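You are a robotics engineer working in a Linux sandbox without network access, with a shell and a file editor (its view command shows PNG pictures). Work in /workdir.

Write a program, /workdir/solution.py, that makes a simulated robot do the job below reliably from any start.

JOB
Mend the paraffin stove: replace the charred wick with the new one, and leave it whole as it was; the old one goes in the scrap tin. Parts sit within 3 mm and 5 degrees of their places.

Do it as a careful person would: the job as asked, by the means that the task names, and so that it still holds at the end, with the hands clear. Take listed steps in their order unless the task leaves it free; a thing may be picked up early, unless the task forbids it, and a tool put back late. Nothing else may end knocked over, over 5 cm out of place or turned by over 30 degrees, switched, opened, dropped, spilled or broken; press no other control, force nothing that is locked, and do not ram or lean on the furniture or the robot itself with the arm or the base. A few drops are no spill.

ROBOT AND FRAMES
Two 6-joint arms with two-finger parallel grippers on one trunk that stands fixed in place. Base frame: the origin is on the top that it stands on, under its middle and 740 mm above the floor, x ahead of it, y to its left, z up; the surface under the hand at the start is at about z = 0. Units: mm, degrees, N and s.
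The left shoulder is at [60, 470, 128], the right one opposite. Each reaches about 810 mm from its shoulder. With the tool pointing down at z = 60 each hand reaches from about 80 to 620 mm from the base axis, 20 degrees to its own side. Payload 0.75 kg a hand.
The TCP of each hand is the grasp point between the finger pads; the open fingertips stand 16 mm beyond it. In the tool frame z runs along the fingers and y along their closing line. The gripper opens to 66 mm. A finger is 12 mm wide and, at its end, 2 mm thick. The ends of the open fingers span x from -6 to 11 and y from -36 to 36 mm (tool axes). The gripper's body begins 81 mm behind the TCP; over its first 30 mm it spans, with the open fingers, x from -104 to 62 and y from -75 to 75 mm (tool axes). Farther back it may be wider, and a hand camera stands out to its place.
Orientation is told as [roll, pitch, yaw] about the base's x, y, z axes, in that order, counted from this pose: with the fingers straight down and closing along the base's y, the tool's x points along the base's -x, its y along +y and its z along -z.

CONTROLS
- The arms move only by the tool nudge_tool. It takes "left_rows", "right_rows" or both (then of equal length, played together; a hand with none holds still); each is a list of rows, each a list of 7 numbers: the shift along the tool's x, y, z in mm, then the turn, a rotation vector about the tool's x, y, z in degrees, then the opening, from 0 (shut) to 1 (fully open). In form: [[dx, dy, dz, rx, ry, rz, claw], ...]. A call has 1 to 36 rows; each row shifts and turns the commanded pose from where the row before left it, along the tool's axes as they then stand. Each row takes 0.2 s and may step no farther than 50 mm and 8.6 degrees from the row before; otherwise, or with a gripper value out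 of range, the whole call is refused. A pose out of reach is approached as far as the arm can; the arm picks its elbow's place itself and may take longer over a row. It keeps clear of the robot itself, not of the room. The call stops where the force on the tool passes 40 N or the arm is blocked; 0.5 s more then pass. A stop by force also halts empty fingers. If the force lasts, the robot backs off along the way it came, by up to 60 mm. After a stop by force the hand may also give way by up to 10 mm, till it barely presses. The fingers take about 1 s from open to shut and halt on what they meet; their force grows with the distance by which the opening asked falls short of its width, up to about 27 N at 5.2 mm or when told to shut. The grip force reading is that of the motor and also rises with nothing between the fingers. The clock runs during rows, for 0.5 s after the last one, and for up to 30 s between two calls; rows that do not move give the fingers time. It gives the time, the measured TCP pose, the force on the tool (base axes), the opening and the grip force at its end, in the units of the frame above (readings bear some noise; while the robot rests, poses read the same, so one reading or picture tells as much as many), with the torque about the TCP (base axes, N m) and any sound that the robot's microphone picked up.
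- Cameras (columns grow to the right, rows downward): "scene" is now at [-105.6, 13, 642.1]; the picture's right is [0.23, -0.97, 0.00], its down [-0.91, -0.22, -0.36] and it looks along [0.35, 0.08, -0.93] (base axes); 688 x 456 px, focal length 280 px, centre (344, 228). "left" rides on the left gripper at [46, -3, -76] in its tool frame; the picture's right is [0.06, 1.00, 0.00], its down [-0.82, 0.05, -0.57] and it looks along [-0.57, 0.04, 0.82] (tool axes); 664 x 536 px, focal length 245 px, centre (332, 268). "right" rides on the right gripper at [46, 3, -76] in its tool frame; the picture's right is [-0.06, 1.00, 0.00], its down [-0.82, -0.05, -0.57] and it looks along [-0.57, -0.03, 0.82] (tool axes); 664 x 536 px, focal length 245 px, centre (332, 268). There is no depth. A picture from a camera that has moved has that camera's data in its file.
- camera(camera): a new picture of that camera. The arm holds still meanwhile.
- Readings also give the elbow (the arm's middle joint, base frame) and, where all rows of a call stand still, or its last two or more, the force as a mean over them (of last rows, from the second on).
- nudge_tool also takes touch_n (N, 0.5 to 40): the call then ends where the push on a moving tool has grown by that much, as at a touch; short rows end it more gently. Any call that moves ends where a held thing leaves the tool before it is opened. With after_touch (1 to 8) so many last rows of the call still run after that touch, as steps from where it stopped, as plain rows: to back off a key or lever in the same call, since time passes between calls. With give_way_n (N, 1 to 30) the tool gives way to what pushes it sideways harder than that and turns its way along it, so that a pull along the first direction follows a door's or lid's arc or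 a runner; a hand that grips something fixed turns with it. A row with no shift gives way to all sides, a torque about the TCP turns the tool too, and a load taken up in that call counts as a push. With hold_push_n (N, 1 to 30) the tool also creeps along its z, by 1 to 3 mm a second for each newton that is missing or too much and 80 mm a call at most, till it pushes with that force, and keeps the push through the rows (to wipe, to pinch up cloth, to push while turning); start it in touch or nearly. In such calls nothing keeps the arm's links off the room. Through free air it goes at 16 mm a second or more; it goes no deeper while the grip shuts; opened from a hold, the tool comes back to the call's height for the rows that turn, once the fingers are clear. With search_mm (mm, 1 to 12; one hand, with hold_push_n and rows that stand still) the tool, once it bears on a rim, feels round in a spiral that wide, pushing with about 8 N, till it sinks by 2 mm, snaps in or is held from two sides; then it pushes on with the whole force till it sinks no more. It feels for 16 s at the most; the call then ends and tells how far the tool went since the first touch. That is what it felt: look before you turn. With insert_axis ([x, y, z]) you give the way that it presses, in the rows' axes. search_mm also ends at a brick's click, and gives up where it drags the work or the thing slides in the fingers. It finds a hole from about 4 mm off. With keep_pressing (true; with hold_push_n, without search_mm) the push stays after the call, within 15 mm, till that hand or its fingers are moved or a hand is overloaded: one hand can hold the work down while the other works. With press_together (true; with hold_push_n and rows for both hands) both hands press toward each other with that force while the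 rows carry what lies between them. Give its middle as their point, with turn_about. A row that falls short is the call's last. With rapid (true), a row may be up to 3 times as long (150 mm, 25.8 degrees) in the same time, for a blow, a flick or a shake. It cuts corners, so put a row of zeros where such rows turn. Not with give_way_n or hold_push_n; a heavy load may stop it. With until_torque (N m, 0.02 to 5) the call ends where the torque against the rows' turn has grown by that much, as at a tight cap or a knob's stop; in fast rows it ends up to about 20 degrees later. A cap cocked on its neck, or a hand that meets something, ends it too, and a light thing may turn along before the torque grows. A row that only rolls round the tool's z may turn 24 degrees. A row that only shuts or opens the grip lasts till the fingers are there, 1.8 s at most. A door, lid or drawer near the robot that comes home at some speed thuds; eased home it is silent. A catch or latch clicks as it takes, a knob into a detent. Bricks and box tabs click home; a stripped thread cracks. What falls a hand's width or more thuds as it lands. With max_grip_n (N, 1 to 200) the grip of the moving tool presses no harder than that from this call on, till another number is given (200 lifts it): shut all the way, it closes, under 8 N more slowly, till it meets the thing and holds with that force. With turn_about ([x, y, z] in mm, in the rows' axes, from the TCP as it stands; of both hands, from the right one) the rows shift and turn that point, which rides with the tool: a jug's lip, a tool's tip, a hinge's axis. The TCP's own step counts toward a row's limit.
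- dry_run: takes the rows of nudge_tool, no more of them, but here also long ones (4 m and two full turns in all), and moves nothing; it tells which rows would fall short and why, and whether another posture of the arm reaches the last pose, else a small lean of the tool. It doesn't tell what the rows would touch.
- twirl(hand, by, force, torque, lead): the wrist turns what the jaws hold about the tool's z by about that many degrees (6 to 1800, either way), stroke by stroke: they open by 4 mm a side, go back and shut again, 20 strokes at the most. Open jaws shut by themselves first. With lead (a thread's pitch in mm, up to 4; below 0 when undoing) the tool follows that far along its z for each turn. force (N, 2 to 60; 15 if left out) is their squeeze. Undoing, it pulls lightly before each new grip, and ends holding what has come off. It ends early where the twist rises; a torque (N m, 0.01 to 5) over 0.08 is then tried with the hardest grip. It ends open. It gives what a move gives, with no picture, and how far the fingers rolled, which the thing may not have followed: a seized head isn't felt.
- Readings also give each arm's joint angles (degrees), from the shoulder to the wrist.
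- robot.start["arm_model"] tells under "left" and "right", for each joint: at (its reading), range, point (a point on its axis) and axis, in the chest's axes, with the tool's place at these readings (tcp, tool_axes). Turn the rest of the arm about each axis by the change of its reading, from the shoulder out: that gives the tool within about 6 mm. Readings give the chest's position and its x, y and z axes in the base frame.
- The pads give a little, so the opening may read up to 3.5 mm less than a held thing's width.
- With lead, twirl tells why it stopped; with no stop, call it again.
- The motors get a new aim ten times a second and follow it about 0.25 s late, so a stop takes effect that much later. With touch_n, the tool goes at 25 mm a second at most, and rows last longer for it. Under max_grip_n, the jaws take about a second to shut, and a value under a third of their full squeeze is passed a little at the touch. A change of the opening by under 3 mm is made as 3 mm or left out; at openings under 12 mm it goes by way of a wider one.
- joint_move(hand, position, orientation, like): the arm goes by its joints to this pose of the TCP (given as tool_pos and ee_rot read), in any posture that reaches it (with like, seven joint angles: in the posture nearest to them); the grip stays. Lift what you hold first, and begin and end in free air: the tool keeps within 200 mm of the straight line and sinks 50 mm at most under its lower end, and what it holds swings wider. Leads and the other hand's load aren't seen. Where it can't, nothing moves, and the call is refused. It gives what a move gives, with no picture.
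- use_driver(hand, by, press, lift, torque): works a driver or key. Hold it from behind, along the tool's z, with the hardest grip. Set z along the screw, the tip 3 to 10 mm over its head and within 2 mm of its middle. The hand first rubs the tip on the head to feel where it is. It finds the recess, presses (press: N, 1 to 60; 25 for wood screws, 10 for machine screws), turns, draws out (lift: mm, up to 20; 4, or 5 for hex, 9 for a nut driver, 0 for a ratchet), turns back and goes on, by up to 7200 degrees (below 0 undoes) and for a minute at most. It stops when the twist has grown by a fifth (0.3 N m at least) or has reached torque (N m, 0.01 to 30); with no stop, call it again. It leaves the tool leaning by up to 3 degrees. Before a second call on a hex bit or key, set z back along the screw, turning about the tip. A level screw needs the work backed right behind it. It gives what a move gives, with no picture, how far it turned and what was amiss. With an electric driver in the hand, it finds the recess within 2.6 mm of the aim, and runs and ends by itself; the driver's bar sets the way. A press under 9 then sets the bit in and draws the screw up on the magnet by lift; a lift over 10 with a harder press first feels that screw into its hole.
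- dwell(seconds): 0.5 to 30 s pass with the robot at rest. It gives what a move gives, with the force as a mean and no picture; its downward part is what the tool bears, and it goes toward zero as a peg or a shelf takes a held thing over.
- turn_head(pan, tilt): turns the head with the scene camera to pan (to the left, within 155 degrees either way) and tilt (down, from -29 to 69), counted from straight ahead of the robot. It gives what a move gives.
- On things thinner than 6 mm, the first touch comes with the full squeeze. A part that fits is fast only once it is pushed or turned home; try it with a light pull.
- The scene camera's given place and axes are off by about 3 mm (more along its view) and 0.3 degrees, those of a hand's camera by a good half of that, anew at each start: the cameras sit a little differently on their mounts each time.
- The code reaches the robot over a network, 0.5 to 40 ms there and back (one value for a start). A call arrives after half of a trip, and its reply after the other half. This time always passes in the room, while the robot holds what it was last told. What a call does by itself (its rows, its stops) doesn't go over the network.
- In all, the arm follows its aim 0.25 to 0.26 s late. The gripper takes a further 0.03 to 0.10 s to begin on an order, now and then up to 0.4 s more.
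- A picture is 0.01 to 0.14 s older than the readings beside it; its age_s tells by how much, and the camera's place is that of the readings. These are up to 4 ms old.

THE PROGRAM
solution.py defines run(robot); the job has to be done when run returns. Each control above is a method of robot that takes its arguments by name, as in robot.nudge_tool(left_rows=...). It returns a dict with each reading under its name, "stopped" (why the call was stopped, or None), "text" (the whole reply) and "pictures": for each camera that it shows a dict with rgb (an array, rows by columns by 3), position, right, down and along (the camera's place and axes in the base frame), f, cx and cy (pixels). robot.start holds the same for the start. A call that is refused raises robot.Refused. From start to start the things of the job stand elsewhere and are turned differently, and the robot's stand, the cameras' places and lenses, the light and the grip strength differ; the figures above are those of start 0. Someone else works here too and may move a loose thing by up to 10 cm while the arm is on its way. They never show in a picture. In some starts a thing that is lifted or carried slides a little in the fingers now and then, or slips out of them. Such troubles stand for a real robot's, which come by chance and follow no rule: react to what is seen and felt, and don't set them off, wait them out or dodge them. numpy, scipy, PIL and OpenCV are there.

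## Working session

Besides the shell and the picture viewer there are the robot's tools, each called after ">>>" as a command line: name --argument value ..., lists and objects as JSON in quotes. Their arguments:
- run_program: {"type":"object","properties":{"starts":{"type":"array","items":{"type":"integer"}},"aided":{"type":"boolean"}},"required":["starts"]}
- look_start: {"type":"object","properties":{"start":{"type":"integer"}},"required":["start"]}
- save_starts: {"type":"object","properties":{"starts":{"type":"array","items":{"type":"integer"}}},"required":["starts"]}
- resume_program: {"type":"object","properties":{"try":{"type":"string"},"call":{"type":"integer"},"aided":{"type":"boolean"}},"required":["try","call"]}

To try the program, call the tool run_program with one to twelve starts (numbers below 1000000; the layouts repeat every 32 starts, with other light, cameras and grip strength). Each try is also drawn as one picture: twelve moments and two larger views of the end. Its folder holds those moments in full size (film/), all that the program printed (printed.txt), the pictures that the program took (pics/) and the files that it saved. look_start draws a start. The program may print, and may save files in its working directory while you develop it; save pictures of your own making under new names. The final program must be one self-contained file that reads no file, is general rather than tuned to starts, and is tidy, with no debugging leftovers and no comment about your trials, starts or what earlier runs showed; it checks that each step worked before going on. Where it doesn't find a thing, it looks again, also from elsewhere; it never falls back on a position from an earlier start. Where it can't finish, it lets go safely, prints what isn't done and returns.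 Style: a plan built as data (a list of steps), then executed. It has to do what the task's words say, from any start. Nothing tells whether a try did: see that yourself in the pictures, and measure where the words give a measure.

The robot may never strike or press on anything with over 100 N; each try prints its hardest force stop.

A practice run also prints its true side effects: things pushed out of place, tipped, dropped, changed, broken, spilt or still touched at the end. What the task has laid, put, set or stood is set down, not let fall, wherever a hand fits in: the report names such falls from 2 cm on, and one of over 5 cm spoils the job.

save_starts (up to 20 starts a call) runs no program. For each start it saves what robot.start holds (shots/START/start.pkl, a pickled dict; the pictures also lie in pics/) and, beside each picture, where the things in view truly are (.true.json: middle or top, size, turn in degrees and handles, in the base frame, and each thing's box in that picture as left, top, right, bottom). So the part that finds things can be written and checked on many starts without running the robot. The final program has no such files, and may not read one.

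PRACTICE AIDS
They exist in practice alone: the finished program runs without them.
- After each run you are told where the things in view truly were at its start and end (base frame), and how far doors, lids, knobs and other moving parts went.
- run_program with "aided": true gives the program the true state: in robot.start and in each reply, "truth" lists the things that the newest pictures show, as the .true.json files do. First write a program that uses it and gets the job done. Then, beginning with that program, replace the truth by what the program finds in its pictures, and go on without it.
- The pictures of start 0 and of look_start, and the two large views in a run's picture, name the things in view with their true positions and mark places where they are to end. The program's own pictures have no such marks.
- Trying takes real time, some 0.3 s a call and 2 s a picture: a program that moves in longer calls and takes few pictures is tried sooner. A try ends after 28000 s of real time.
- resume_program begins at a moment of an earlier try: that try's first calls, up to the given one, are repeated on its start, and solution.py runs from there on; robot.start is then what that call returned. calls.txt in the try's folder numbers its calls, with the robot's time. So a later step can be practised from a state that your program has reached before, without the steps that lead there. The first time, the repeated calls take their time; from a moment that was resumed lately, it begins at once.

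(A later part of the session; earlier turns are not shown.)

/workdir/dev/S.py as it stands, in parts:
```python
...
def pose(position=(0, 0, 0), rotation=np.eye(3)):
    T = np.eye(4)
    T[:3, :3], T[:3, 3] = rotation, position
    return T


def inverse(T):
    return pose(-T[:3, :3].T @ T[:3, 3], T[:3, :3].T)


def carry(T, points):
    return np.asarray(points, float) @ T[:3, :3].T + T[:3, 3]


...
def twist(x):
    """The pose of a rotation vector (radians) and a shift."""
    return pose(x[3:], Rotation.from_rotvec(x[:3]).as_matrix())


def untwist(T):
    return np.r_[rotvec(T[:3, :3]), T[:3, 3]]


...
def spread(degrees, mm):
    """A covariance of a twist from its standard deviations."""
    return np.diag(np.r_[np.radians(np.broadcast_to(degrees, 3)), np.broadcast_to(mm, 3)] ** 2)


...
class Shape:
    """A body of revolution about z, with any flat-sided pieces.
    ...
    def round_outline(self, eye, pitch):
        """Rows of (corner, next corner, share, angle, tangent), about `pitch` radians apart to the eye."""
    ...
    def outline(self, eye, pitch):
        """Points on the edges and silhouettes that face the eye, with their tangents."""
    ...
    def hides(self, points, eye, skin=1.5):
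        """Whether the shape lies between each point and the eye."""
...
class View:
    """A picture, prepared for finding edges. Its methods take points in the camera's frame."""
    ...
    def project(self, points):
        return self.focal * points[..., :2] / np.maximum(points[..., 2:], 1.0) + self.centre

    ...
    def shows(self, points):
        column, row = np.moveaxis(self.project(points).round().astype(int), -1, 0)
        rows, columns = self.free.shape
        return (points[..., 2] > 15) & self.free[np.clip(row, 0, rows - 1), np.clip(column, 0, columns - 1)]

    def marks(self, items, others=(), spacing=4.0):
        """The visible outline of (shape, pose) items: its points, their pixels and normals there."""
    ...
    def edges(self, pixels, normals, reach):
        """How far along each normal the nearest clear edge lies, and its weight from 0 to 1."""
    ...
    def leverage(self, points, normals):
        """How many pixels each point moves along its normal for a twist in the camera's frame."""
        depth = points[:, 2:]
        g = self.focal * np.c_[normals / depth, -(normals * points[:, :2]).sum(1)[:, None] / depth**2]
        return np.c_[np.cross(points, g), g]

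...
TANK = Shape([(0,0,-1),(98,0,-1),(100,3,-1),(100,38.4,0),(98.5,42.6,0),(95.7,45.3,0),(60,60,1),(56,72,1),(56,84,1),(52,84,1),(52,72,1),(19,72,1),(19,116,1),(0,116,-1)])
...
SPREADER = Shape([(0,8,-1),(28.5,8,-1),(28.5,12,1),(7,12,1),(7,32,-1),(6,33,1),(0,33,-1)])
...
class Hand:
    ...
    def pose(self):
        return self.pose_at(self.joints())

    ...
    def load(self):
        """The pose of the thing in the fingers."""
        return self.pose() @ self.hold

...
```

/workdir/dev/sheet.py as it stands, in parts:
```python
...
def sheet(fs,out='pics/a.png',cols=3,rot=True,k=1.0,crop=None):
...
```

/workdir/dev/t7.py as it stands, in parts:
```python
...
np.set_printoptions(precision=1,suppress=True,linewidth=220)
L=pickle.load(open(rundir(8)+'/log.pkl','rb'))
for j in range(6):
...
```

View /workdir/runs/009_start1/film.png

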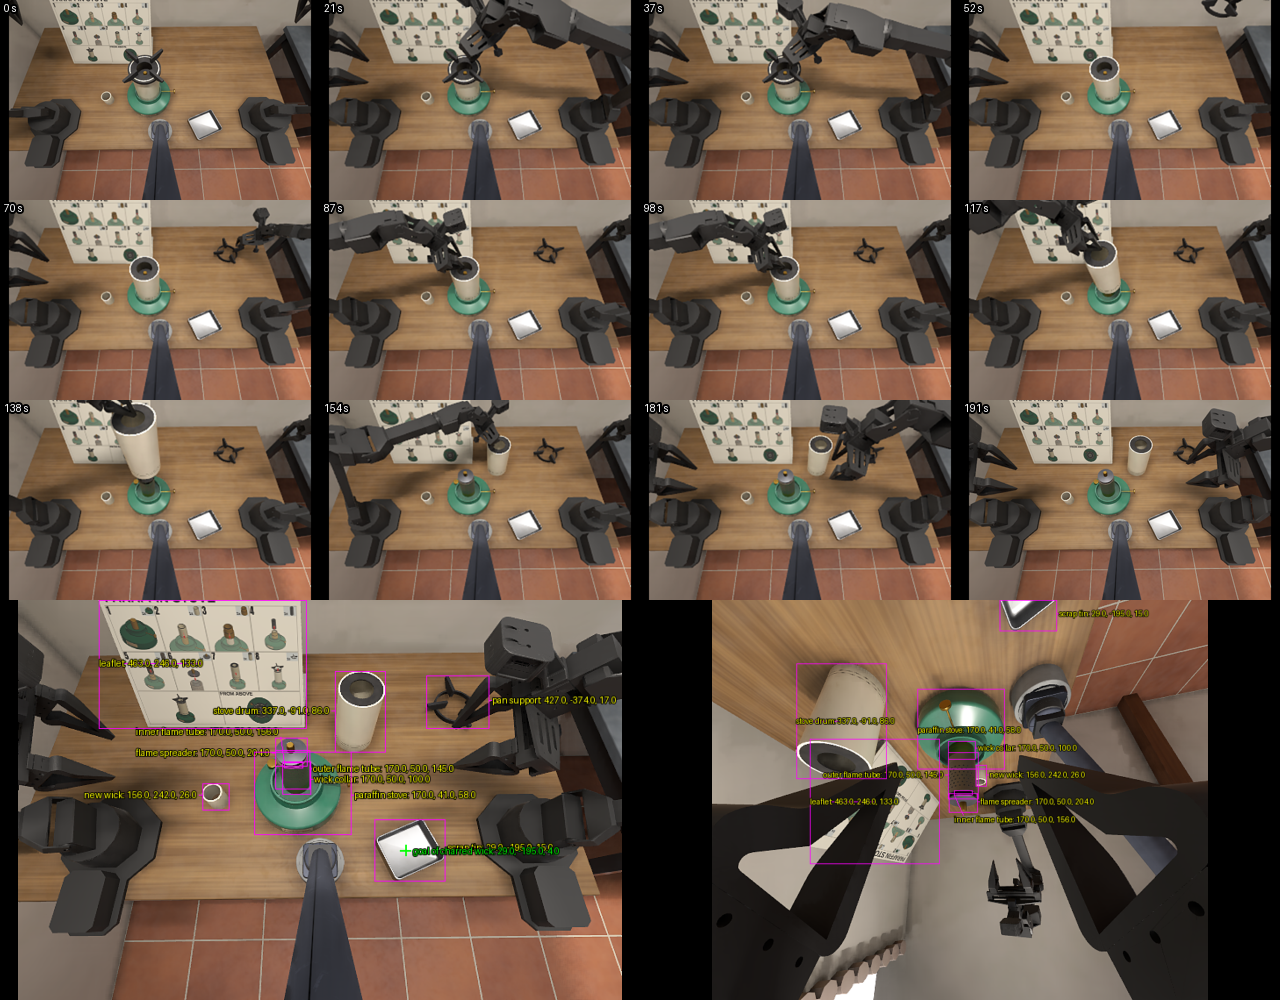

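```bash
cd /workdir && cat dev/sheet.py dev/ba.py dev/t2.py dev/t1.py dev/tools0.py; python3 dev/sheet.py 009 '*t.png' 21:35 4 0.6; cat runs/009_start1/calls.txt | tail -5 | cut -c1-200; ls runs/009_start1 runs/009_start1/pics | head -30
```

```text
import cv2,glob,numpy as np,sys
def sheet(fs,out='pics/a.png',cols=3,rot=True,k=1.0,crop=None):
    ims=[]
    for f in fs:
        im=cv2.imread(f)
        if rot and 'scene' not in f: im=cv2.rotate(im,cv2.ROTATE_180)
        if crop: im=im[crop[1]:crop[3],crop[0]:crop[2]]
        else: im=cv2.resize(im,(664,536)) if 'scene' in f else im
        im=cv2.resize(im,None,fx=k,fy=k,interpolation=cv2.INTER_CUBIC if k>1 else cv2.INTER_AREA)
        cv2.putText(im,f.split('/')[-1][:-4],(4,16),0,.55,(0,255,255),1); ims.append(im)
    while len(ims)%cols: ims.append(ims[0]*0)
    cv2.imwrite(out,np.vstack([np.hstack(ims[i:i+cols]) for i in range(0,len(ims),cols)]))
if __name__=='__main__':
    run=glob.glob(f'/workdir/runs/{int(sys.argv[1]):03d}_*')[0]
    fs=sorted(glob.glob(run+'/pics/'+sys.argv[2]+'.png'))
    a,b=(int(x) for x in sys.argv[3].split(':')) if len(sys.argv)>3 else (0,99)
    sheet(fs[a:b],cols=int(sys.argv[4]) if len(sys.argv)>4 else 3,k=float(sys.argv[5]) if len(sys.argv)>5 else 1.)
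    print(len(fs))
from L import *
import scipy.sparse as sp, scipy.sparse.linalg as spl
def ba(obs,shapes,sig,reaches=(5,4,3,3,2,2,2,2),verbose=True):
    """obs: list of dict(view, items=[(shape,T cam<-shape)], cov, others). sig: {id(shape): Kx2 sigma}"""
    off={};n=6*len(obs); v0={}
    for s in shapes: off[id(s)]=n; n+=s.v.size; v0[id(s)]=s.v.copy()
    for o in obs: o.setdefault('X',np.eye(4))
    for rc in reaches:
        data=[]
        for k,o in enumerate(obs):
            its=[(s,o['X']@T) for s,T in o['items']]
            P,uv,nn,tags=marks(o['view'],its,o.get('others',()),step=3)
            if len(P)<5: continue
            d,e=edges(o['view'],uv,nn,rc); Jp,g=jac(o['view'],P,nn)
            J=np.zeros((len(P),n)); J[:,6*k:6*k+6]=Jp; r=np.arange(len(P))
            for m,(s,T) in enumerate(its):
                if id(s) not in off: continue
                sel=(tags[:,0]==m)&(tags[:,1]>=0); t=tags[sel]; gb=g[sel]@T[:3,:3]
                gr=gb[:,0]*np.cos(t[:,4])+gb[:,1]*np.sin(t[:,4]); gz=gb[:,2]
                for col,w in ((1,1-t[:,3]),(2,t[:,3])):
                    i=off[id(s)]+2*t[:,col].astype(int)
                    np.add.at(J,(r[sel],i),gr*w); np.add.at(J,(r[sel],i+1),gz*w)
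            data.append((sp.csr_matrix(J),d,e**2/(e**2+9)))
            o['res']=(d,e,tags)
        J=sp.vstack([x[0] for x in data]); d=np.concatenate([x[1] for x in data]); w0=np.concatenate([x[2] for x in data])
        W=np.zeros((n,n)); x0=np.zeros(n)
        for k,o in enumerate(obs): W[6*k:6*k+6,6*k:6*k+6]=np.linalg.inv(o['cov']); x0[6*k:6*k+6]=untwist(o['X'])
        for s in shapes:
            i=np.arange(s.v.size)+off[id(s)]; W[i,i]=1/np.ravel(sig[id(s)])**2; x0[i]=(s.v-v0[id(s)]).ravel()
        x=np.zeros(n)
        for _ in range(6):
            w=w0/(1+((d-J@x)/(.3*rc))**2)**2/max(.8,.3*rc)**2
            H=(J.T@sp.diags(w)@J).toarray()+W; x=np.linalg.solve(H,J.T@(w*d)-W@x0)
        for k,o in enumerate(obs): o['X']=twist(x[6*k:6*k+6])@o['X']
        for s in shapes: s.v+=x[off[id(s)]:off[id(s)]+s.v.size].reshape(-1,2)
    sd=np.sqrt(np.diag(np.linalg.inv(H)))
    if verbose:
        print('score',np.mean(w0*np.exp(-.5*((d-J@x)/.7)**2)))
        for s in shapes:
            e=sd[off[id(s)]:off[id(s)]+s.v.size].reshape(-1,2)
            print(' '.join(f'({a:.2f}~{c:.1f},{b:.2f}~{d_:.1f},{k})' for (a,b),(c,d_),k in zip(s.v,e,s.kind)))
def cur(o): return [(s,o['X']@T) for s,T in o['items']]
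from ba import *
from t1 import hview
np.set_printoptions(precision=2,suppress=True,linewidth=200)
S=pose([170,50,0]); obs=[]
for f in sorted(glob.glob(rundir(5)+'/pics/*.png')):
    name=f.split('/')[-1][:-4]
    if name[:3]=='000': continue
    v=hview(5,name); Ti=inv(v.T)
    items=[(TANK,Ti@S),(DRUM,Ti@S@pose([0,0,72])),(SUPPORT,Ti@S@pose([0,0,232]))]
    cov=np.diag([.03**2]*3+[6**2]*3)
    X,sc,C,n=track(v,items,cov,reach=30)
    obs.append(dict(view=v,items=items,cov=cov,X=X,name=name))
sig={id(s):np.where(s.kind[:,None]>=0,2.,.01)*np.ones((1,2)) for s in (TANK,DRUM,SUPPORT)}
sig[id(TANK)][2:4,0]=.2; sig[id(DRUM)][1:3]=.2; sig[id(DRUM)][1:5,1]=.02; sig[id(SUPPORT)][1,1]=.3
ba(obs,[TANK,DRUM,SUPPORT],sig)
ims=[]
for o in obs:
    v=o['view']; E=v.T@inv(o['X']); print(o['name'],E[:3,3]-v.T[:3,3],np.degrees(untwist(E@inv(v.T))[:3]))
    if o['name'][:3] in ('009','011','020','016','043','007'): ims.append(overlay(v,cur(o),box=(170,0,490,300),k=2))
tile(ims,3)
from L import *
import time
np.set_printoptions(precision=2,suppress=True,linewidth=200)
MOUNT={}
def hview(n,name,gap=66):
    p=load(n,name); v=View(p)
    h=name.split('_')[1]
    if h=='scene': return v
    sg=SIDE[h]; M=pose([47,-3*sg,-76.5],Rot.from_matrix(np.array([[.06*sg,.9981,-.0015],[-.8169,.05*sg,-.5747],[-.5735,.035*sg,.8184]]).T).as_matrix())
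    return View(p,v.T@inv(M),gap)
if __name__=='__main__':
  S=pose([170,50,0]); ims=[]
  for f in sorted(glob.glob(rundir(5)+'/pics/*.png')):
    name=f.split('/')[-1][:-4]
    if name[:3]=='000' and 'scene' not in name: continue
    v=hview(5,name); Ti=inv(v.T)
    items=[(TANK,Ti@S),(DRUM,Ti@S@pose([0,0,72])),(SUPPORT,Ti@S@pose([0,0,232]))]
    t=time.time(); X,sc,C,n=track(v,items,np.diag([.06**2]*3+[10**2]*3),reach=40)
    E=v.T@inv(X); print(name,round(sc,2),n,E[:3,3]-v.T[:3,3],np.degrees(untwist(E@Ti)[:3]),round(time.time()-t,2))
    if name[:3] in ('009','011','020','016','043','022'): ims.append(overlay(v,[(s,X@T) for s,T in items],box=(150,0,500,340)))
  tile(ims,3)
import cv2,glob,json,numpy as np,re
def rundir(n): return glob.glob(f'/workdir/runs/{n:03d}_*')[0]
def load(n,name):
    b=f'{rundir(n)}/pics/{name}'
    j=json.load(open(b+'.json')); j['rgb']=cv2.imread(b+'.png')[:,:,::-1].copy(); return j
def zoom(n,name,box,k=4,rot=True):
    im=cv2.imread(f'{rundir(n)}/pics/{name}.png')
    if rot: im=cv2.rotate(im,cv2.ROTATE_180)
    x0,y0,x1,y1=box
    im=(255*(im[y0:y1,x0:x1]/255.)**0.7).astype(np.uint8)
    return cv2.resize(im,None,fx=k,fy=k,interpolation=cv2.INTER_CUBIC)
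def tile(ims,cols,out='/workdir/pics/a.png'):
    H=max(i.shape[0] for i in ims);W=max(i.shape[1] for i in ims)
    ims=[cv2.copyMakeBorder(i,0,H-i.shape[0],0,W-i.shape[1],0) for i in ims]
    while len(ims)%cols: ims.append(ims[0]*0)
    cv2.imwrite(out,np.vstack([np.hstack(ims[i:i+cols]) for i in range(0,len(ims),cols)]))
178 188.8 s nudge_tool
179 188.8 s camera
180 190.9 s nudge_tool
181 190.9 s camera
182 191.1 s camera
runs/009_start1:
calls.txt
film
film.png
log.pkl
pics
printed.txt
solution.py

runs/009_start1/pics:
000_left.json
000_left.png
000_right.json
000_right.png
000_scene.json
000_scene.png
006_left.json
006_left.png
013_right.json
013_right.png
016_right.json
016_right.png
025_right.json
025_right.png
034_right.json
034_right.png
047_right.json
047_right.png
048_scene.json
048_scene.pngTraceback (most recent call last):
  File "/workdir/dev/sheet.py", line 17, in <module>
    sheet(fs[a:b],cols=int(sys.argv[4]) if len(sys.argv)>4 else 3,k=float(sys.argv[5]) if len(sys.argv)>5 else 1.)
    ~~~~~^^^^^^^^^^^^^^^^^^^^^^^^^^^^^^^^^^^^^^^^^^^^^^^^^^^^^^^^^^^^^^^^^^^^^^^^^^^^^^^^^^^^^^^^^^^^^^^^^^^^^^^^^
  File "/workdir/dev/sheet.py", line 12, in sheet
    cv2.imwrite(out,np.vstack([np.hstack(ims[i:i+cols]) for i in range(0,len(ims),cols)]))
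                    ~~~~~~~~~^^^^^^^^^^^^^^^^^^^^^^^^^^^^^^^^^^^^^^^^^^^^^^^^^^^^^^^^^^^^
    return _nx.concatenate(arrs, 0, dtype=dtype, casting=casting)
           ~~~~~~~~~~~~~~~^^^^^^^^^^^^^^^^^^^^^^^^^^^^^^^^^^^^^^^
ValueError: need at least one array to concatenate
```

View /workdir/pics/a.png

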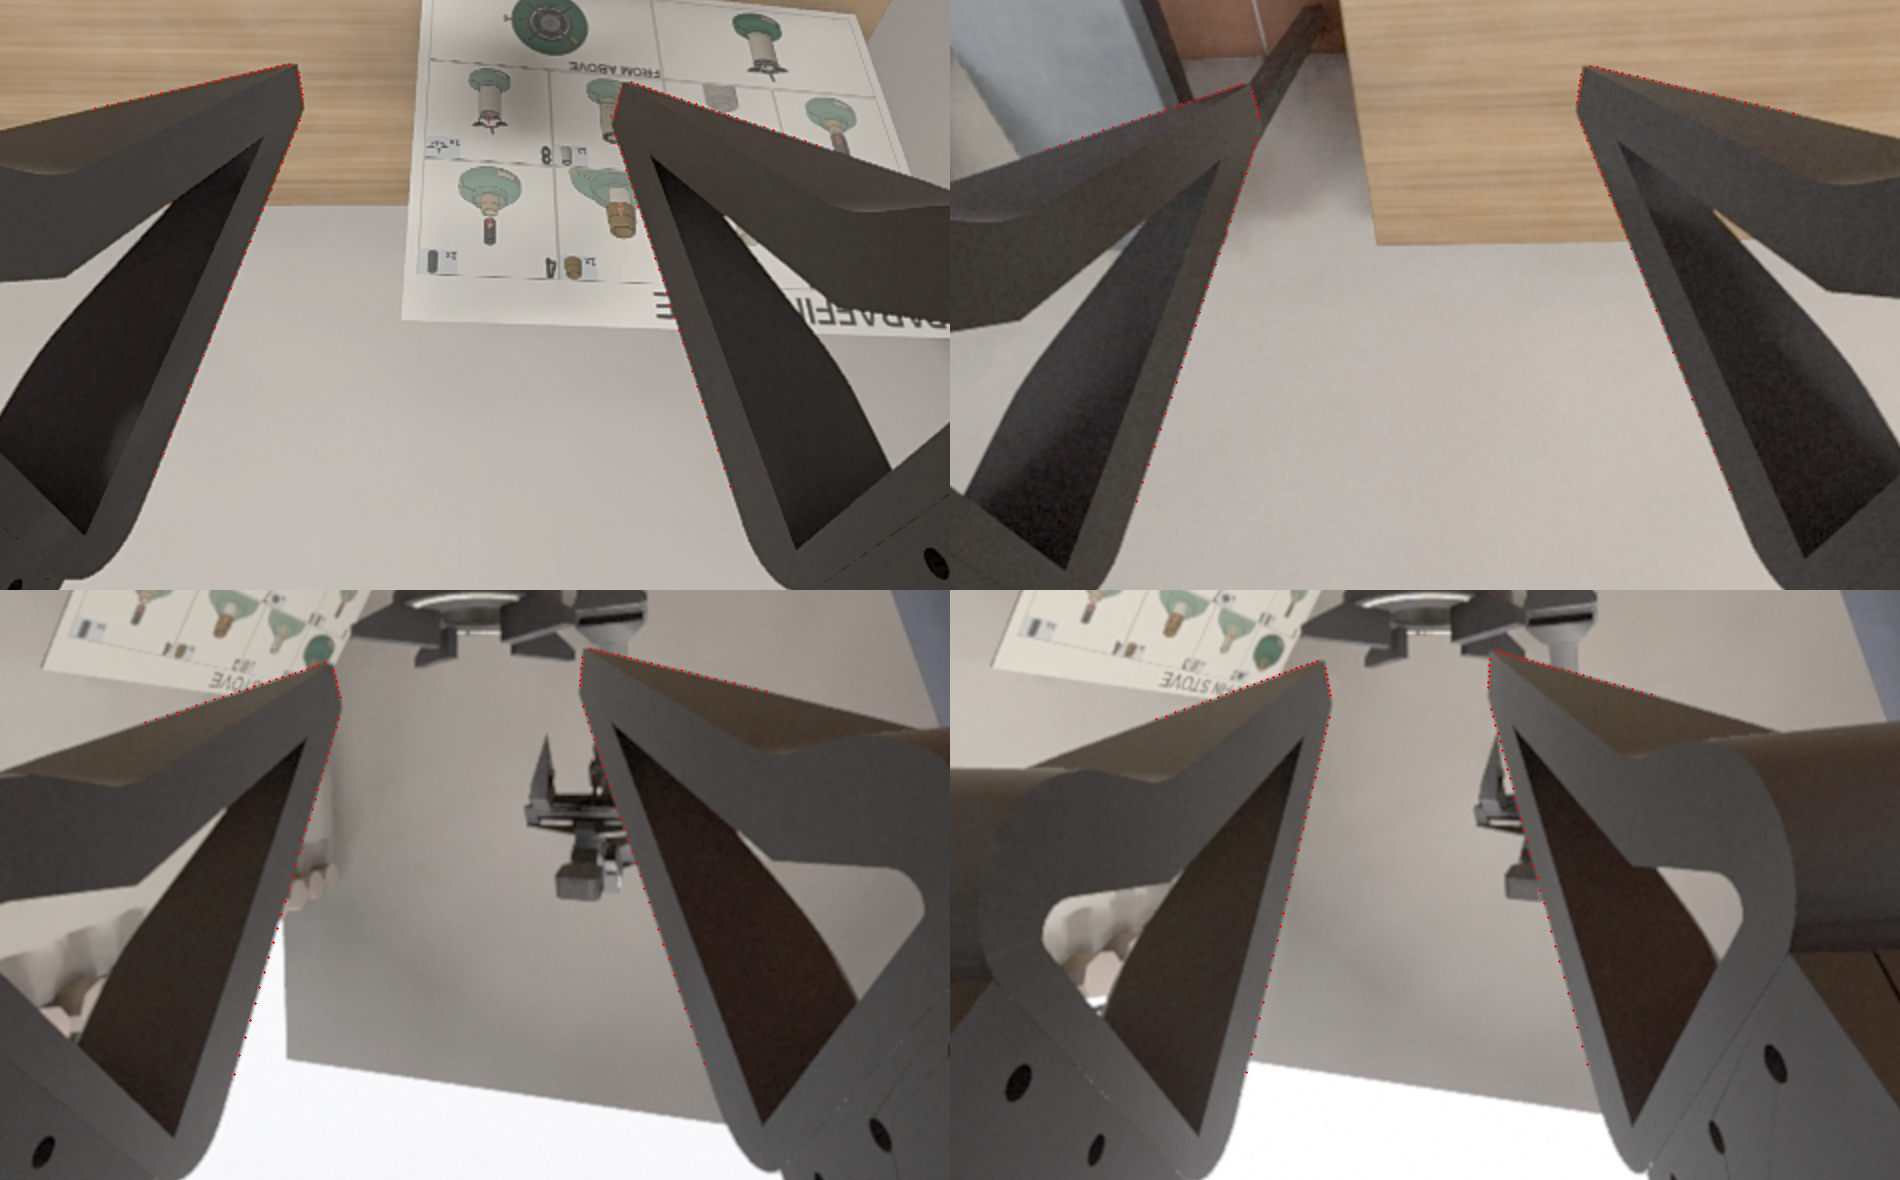

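```bash
cd /workdir && ls runs/009_start1/pics/*t.png | wc -l; python3 - <<'E'
import sys; sys.path.insert(0,'dev')
from sheet import sheet
import glob
d='runs/009_start1/pics/'
sheet([d+n+'.png' for n in '096_left 106_left 115_left 127_left 133_left 144_left 158_left 175_left 047_right'.split()],cols=3,k=0.9)
sheet([d+n+'.png' for n in '182_left 184_left 187_left 189_left 191_left 198_right 200_right 202_right 204_right'.split()],out='pics/b.png',cols=3,k=0.9)
E
```

```text
34
```

View /workdir/pics/a.png

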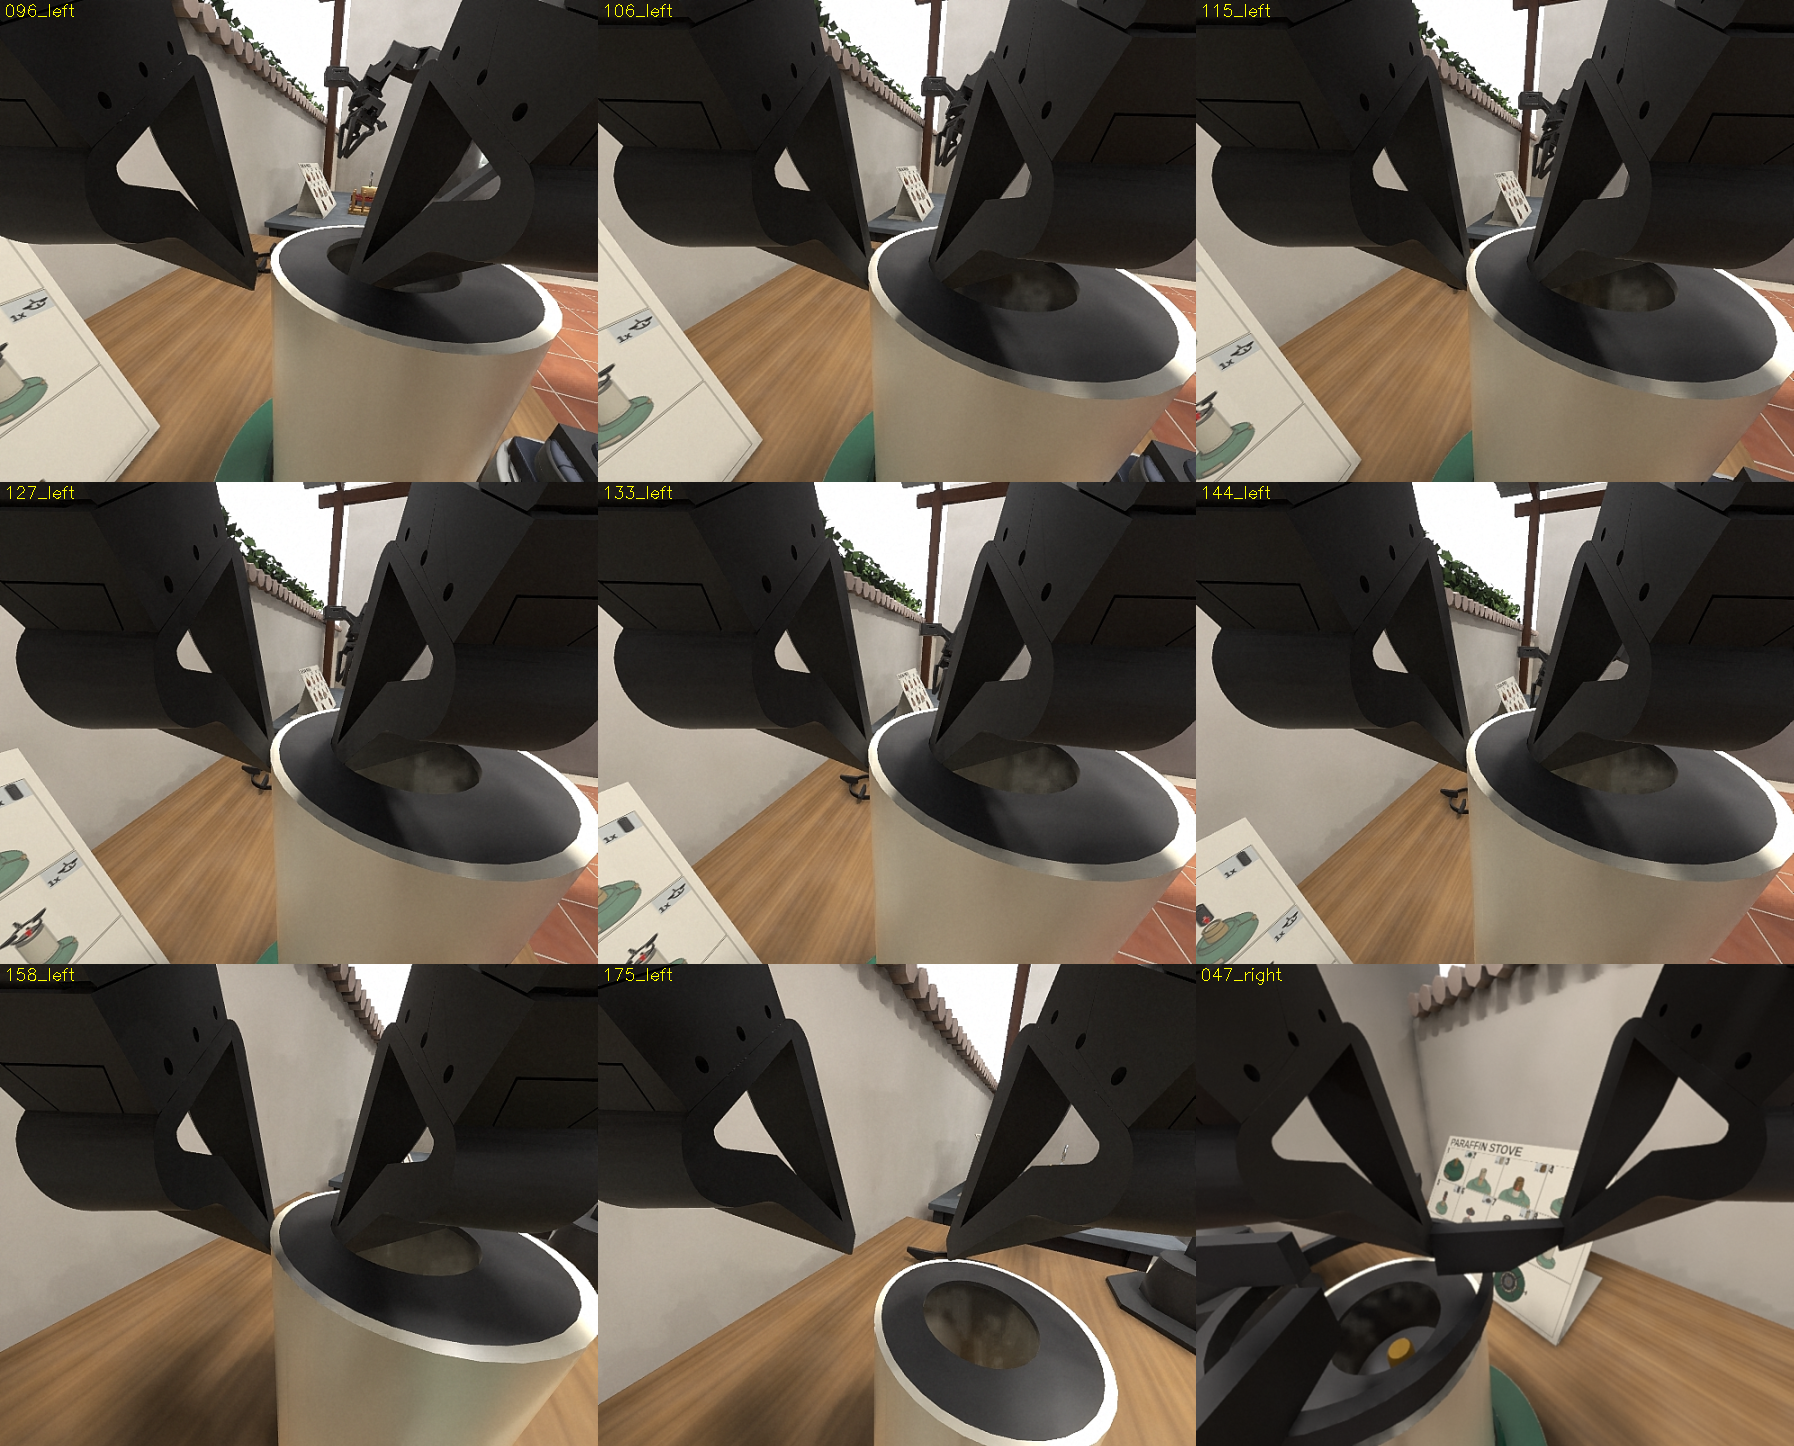

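View /workdir/pics/b.png

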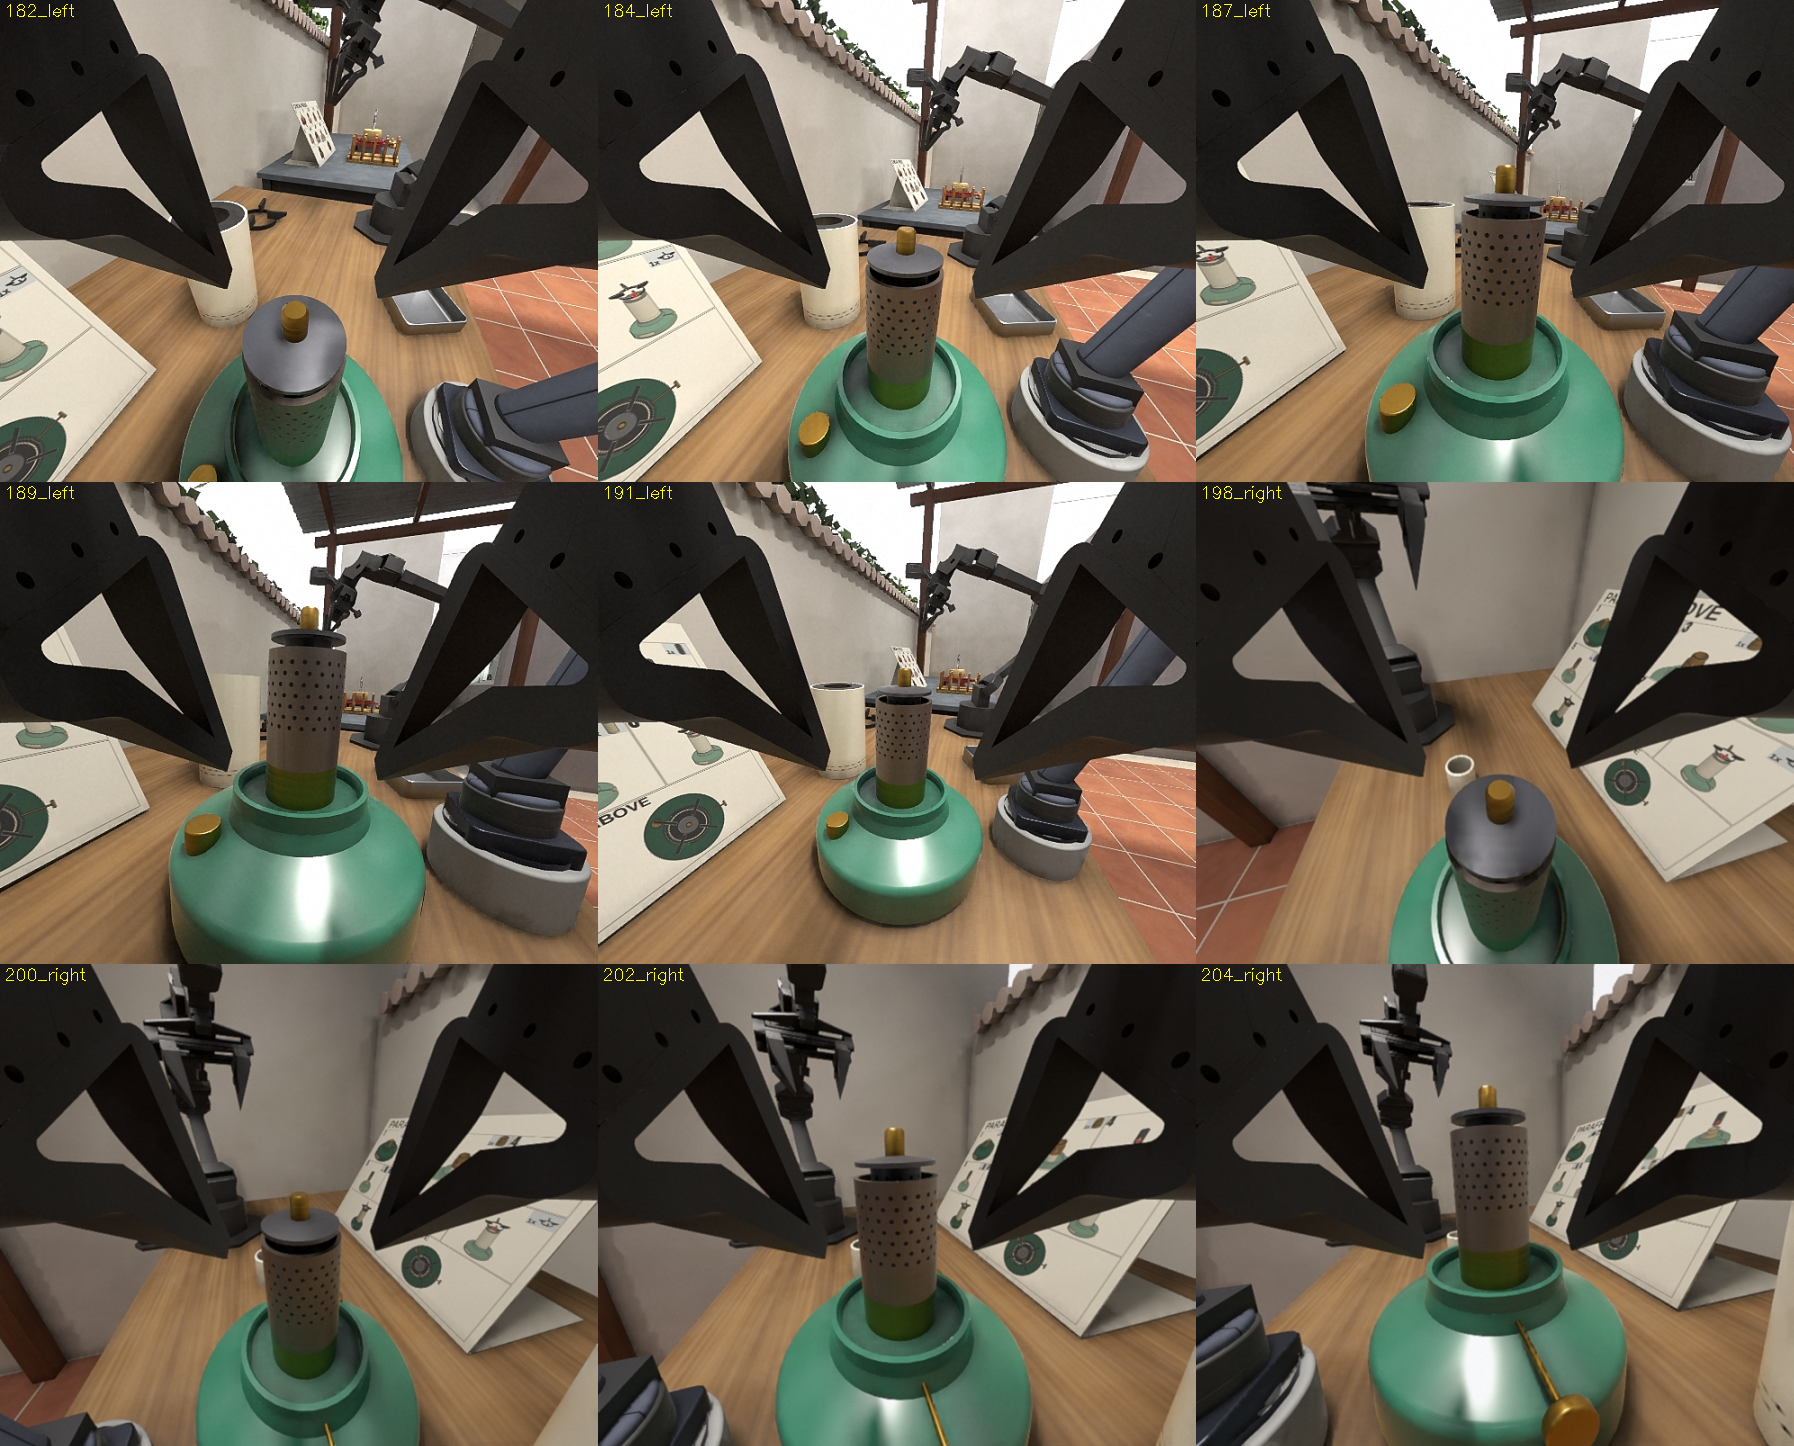

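```bash
cd /workdir && cat > dev/R.py <<'E'
"""dev tools on the current API: logs, overlays, bundle adjustment"""
import sys,glob,json,pickle,cv2,numpy as np
sys.path.insert(0,'/workdir/dev')
import S as lib
from S import *
import scipy.sparse as sp
np.set_printoptions(precision=2,suppress=True,linewidth=200)
def rundir(n): return glob.glob(f'/workdir/runs/{n:03d}_*')[0]
def loadpic(b):
    j=json.load(open(b+'.json')); j['rgb']=cv2.imread(b+'.png')[:,:,::-1].copy(); return j
def loadlog(n):
    d=rundir(n); log=pickle.load(open(d+'/log.pkl','rb'))
    fs=sorted(glob.glob(d+'/pics/*.png')); sums=[]
    for f in fs: sums.append(float(cv2.GaussianBlur(cv2.imread(f).astype(np.float32),(0,0),.8).sum(dtype=np.float64)))
    sums=np.array(sums)
    for e in log: e['file']=fs[int(np.argmin(abs(sums-e['sum'])))][:-4]
    return log
def view(e):
    p=loadpic(e['file']); v=View(p); v.rgb=p['rgb']; v.name=e['file'].split('/')[-1]
    v.free=np.unpackbits(e['free'])[:v.free.size].reshape(v.free.shape).astype(bool); return v
def items(e,key='items',moved=True):
    return [(getattr(lib,n),(e['X'] if moved else np.eye(4))@T) for n,T in e[key] if n and hasattr(lib,n)]
def overlay(v,its,others=(),k=2,box=None,gamma=.7,pad=25,rot=True,its2=None,label=None):
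    P,uv,nn=v.marks(its,others,3.)
    if box is None:
        box=(int(max(0,uv[:,0].min()-pad)),int(max(0,uv[:,1].min()-pad)),int(min(v.free.shape[1],uv[:,0].max()+pad)),int(min(v.free.shape[0],uv[:,1].max()+pad))) if len(uv) else (0,0,*v.free.shape[::-1])
    x0,y0,x1,y1=box
    im=(255*(v.rgb[y0:y1,x0:x1,::-1]/255.)**gamma).astype(np.uint8); im=cv2.resize(im,None,fx=k,fy=k,interpolation=cv2.INTER_CUBIC)
    for pts,c in ((v.marks(its2,others,3.)[1] if its2 else [],(255,255,0)),(uv,(0,0,255))):
        for u in pts:
            x,y=((u-[x0,y0]+.5)*k-.5).round().astype(int)
            if 0<=y<im.shape[0] and 0<=x<im.shape[1]: im[y:y+(k>2)+1,x:x+(k>2)+1]=c
    if rot and 'scene' not in v.name: im=cv2.rotate(im,cv2.ROTATE_180)
    cv2.putText(im,label or v.name,(3,14),0,.5,(0,255,255),1); return im
def tile(ims,cols,out='/workdir/pics/a.png'):
    rows=[]
    for i in range(0,len(ims),cols):
        H=max(x.shape[0] for x in ims[i:i+cols]); rows.append(np.hstack([cv2.copyMakeBorder(x,0,H-x.shape[0],0,2,0) for x in ims[i:i+cols]]))
    W=max(r.shape[1] for r in rows); cv2.imwrite(out,np.vstack([cv2.copyMakeBorder(r,0,2,0,W-r.shape[1],0) for r in rows]))
def tagged(v,its,others):
    out=[]
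    for m,(s,T) in enumerate(its):
        eye=inverse(T)[:3,3]; rows=s.round_outline(eye,3/v.focal); p,t=s.outline(eye,3/v.focal)
        tag=np.full((len(p),5),-1.); tag[:,0]=m; tag[:len(rows),1:]=rows[:,:4]; out.append((carry(T,p),t@T[:3,:3].T,tag))
    P,Tn,tag=(np.vstack(c) for c in zip(*out)); keep=v.shows(P)
    for s,T in [*its,*others]: keep[keep]=~s.hides(carry(inverse(T),P[keep]),inverse(T)[:3,3])
    P,Tn,tag=P[keep],Tn[keep],tag[keep]; uv=v.project(P); al=v.project(P+1e-3*Tn)-uv; al/=np.maximum(np.linalg.norm(al,axis=1),1e-12)[:,None]
    return P,uv,np.c_[-al[:,1],al[:,0]],tag
def ba(obs,sig,reaches=(5,4,3,3,2,2,2,2),ties=()):
    """obs: dicts(view, items, cov, others). sig: {shape: Kx2}. ties: (shape,i,shape,j,axis)"""
    off={};n=6*len(obs); v0={}
    for s in sig: s.corners=s.corners.copy(); off[s]=n; n+=s.corners.size; v0[s]=s.corners.copy()
    for o in obs: o.setdefault('X',np.eye(4))
    for rc in reaches:
        data=[];tg=[]
        for k,o in enumerate(obs):
            its=cur(o); v=o['view']; P,uv,nn,tags=tagged(v,its,o.get('others',()))
            if len(P)<5: continue
            d,w=v.edges(uv,nn,rc); Jp=v.leverage(P,nn); g=Jp[:,3:]
            J=np.zeros((len(P),n)); J[:,6*k:6*k+6]=Jp; r=np.arange(len(P))
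            for m,(s,T) in enumerate(its):
                if s not in off: continue
                sel=(tags[:,0]==m)&(tags[:,1]>=0); t=tags[sel]; gb=g[sel]@T[:3,:3]
                gr=gb[:,0]*np.cos(t[:,4])+gb[:,1]*np.sin(t[:,4]); gz=gb[:,2]
                for col,ww in ((1,1-t[:,3]),(2,t[:,3])):
                    i=off[s]+2*t[:,col].astype(int); np.add.at(J,(r[sel],i),gr*ww); np.add.at(J,(r[sel],i+1),gz*ww)
            data.append((sp.csr_matrix(J),d,w)); tg+=[(id(its[int(a)][0]),int(b),int(c)) for a,b,c in tags[:,:3]]
        J=sp.vstack([x[0] for x in data]); d=np.concatenate([x[1] for x in data]); w0=np.concatenate([x[2] for x in data])
        W=np.zeros((n,n)); x0=np.zeros(n)
        for k,o in enumerate(obs): W[6*k:6*k+6,6*k:6*k+6]=np.linalg.inv(o['cov']+spread(.005,.005)); x0[6*k:6*k+6]=untwist(o['X'])
        for s in sig:
            i=np.arange(s.corners.size)+off[s]; W[i,i]=1/np.ravel(sig[s])**2; x0[i]=(s.corners-v0[s]).ravel()
        for s,i,s2,j,ax in ties:
            e=np.zeros(n); e[off[s]+2*i+ax]=1; e[off[s2]+2*j+ax]=-1; W+=1e4*np.outer(e,e)
        x=np.zeros(n)
        for _ in range(6):
            w=w0/(1+((d-J@x)/(.3*rc))**2)**2/max(.8,.3*rc)**2
            H=(J.T@sp.diags(w)@J).toarray()+W; x=np.linalg.solve(H,J.T@(w*d)-W@x0)
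        for k,o in enumerate(obs): o['X']=twist(x[6*k:6*k+6])@o['X']
        for s in sig: s.corners+=x[off[s]:off[s]+s.corners.size].reshape(-1,2)
    sd=np.sqrt(np.diag(np.linalg.inv(H))); sc=w0*np.exp(-.5*((d-J@x)/.7)**2); print('score',sc.mean()); tg=np.array(tg)
    for s in sig:
        e=sd[off[s]:off[s]+s.corners.size].reshape(-1,2); mine=tg[:,0]==id(s)
        def q(i,j):
            m=mine&(tg[:,1]==i)&(tg[:,2]==j); return f'{sc[m].mean():.2f}/{m.sum()}' if m.any() else '-'
        print('  '.join(f'({a:.2f}~{c:.1f},{b:.2f}~{d_:.1f},{k:.0f})[{q(i,i)} {q(i,i+1)}]' for i,((a,b),(c,d_),k) in enumerate(zip(s.corners,e,s.kinds))))
def cur(o): return [(s,o['X']@T) for s,T in o['items']]
def sigma(s,v=2.): return np.where(s.kinds[:,None]>=0,v,.01)*np.ones((1,2))
E
cat > dev/t8.py <<'E'
from R import *
log=loadlog(9); ims=[]
for i in (28,29,30,27):
    e=log[i]; v=view(e); T=items(e)[0][1]
    OUT=Shape([(26,0,-1),(28.5,0,1),(28.5,82,1),(26,82,1),(26,0,-1)])
    its=[(TANK,T),(OUT,T@pose([0,0,104])),(SPREADER,T@pose([0,0,187]))]
    uv=v.project(carry(T,[[0,0,230],[0,0,50]]))
    ims.append(overlay(v,its,k=3,box=(int(uv[0,0]-85),max(0,int(uv[1,1]-35)),int(uv[0,0]+85),int(uv[0,1]+10))))
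tile(ims,4)
E
cd dev && python3 t8.py
```

```text
(no output)
```

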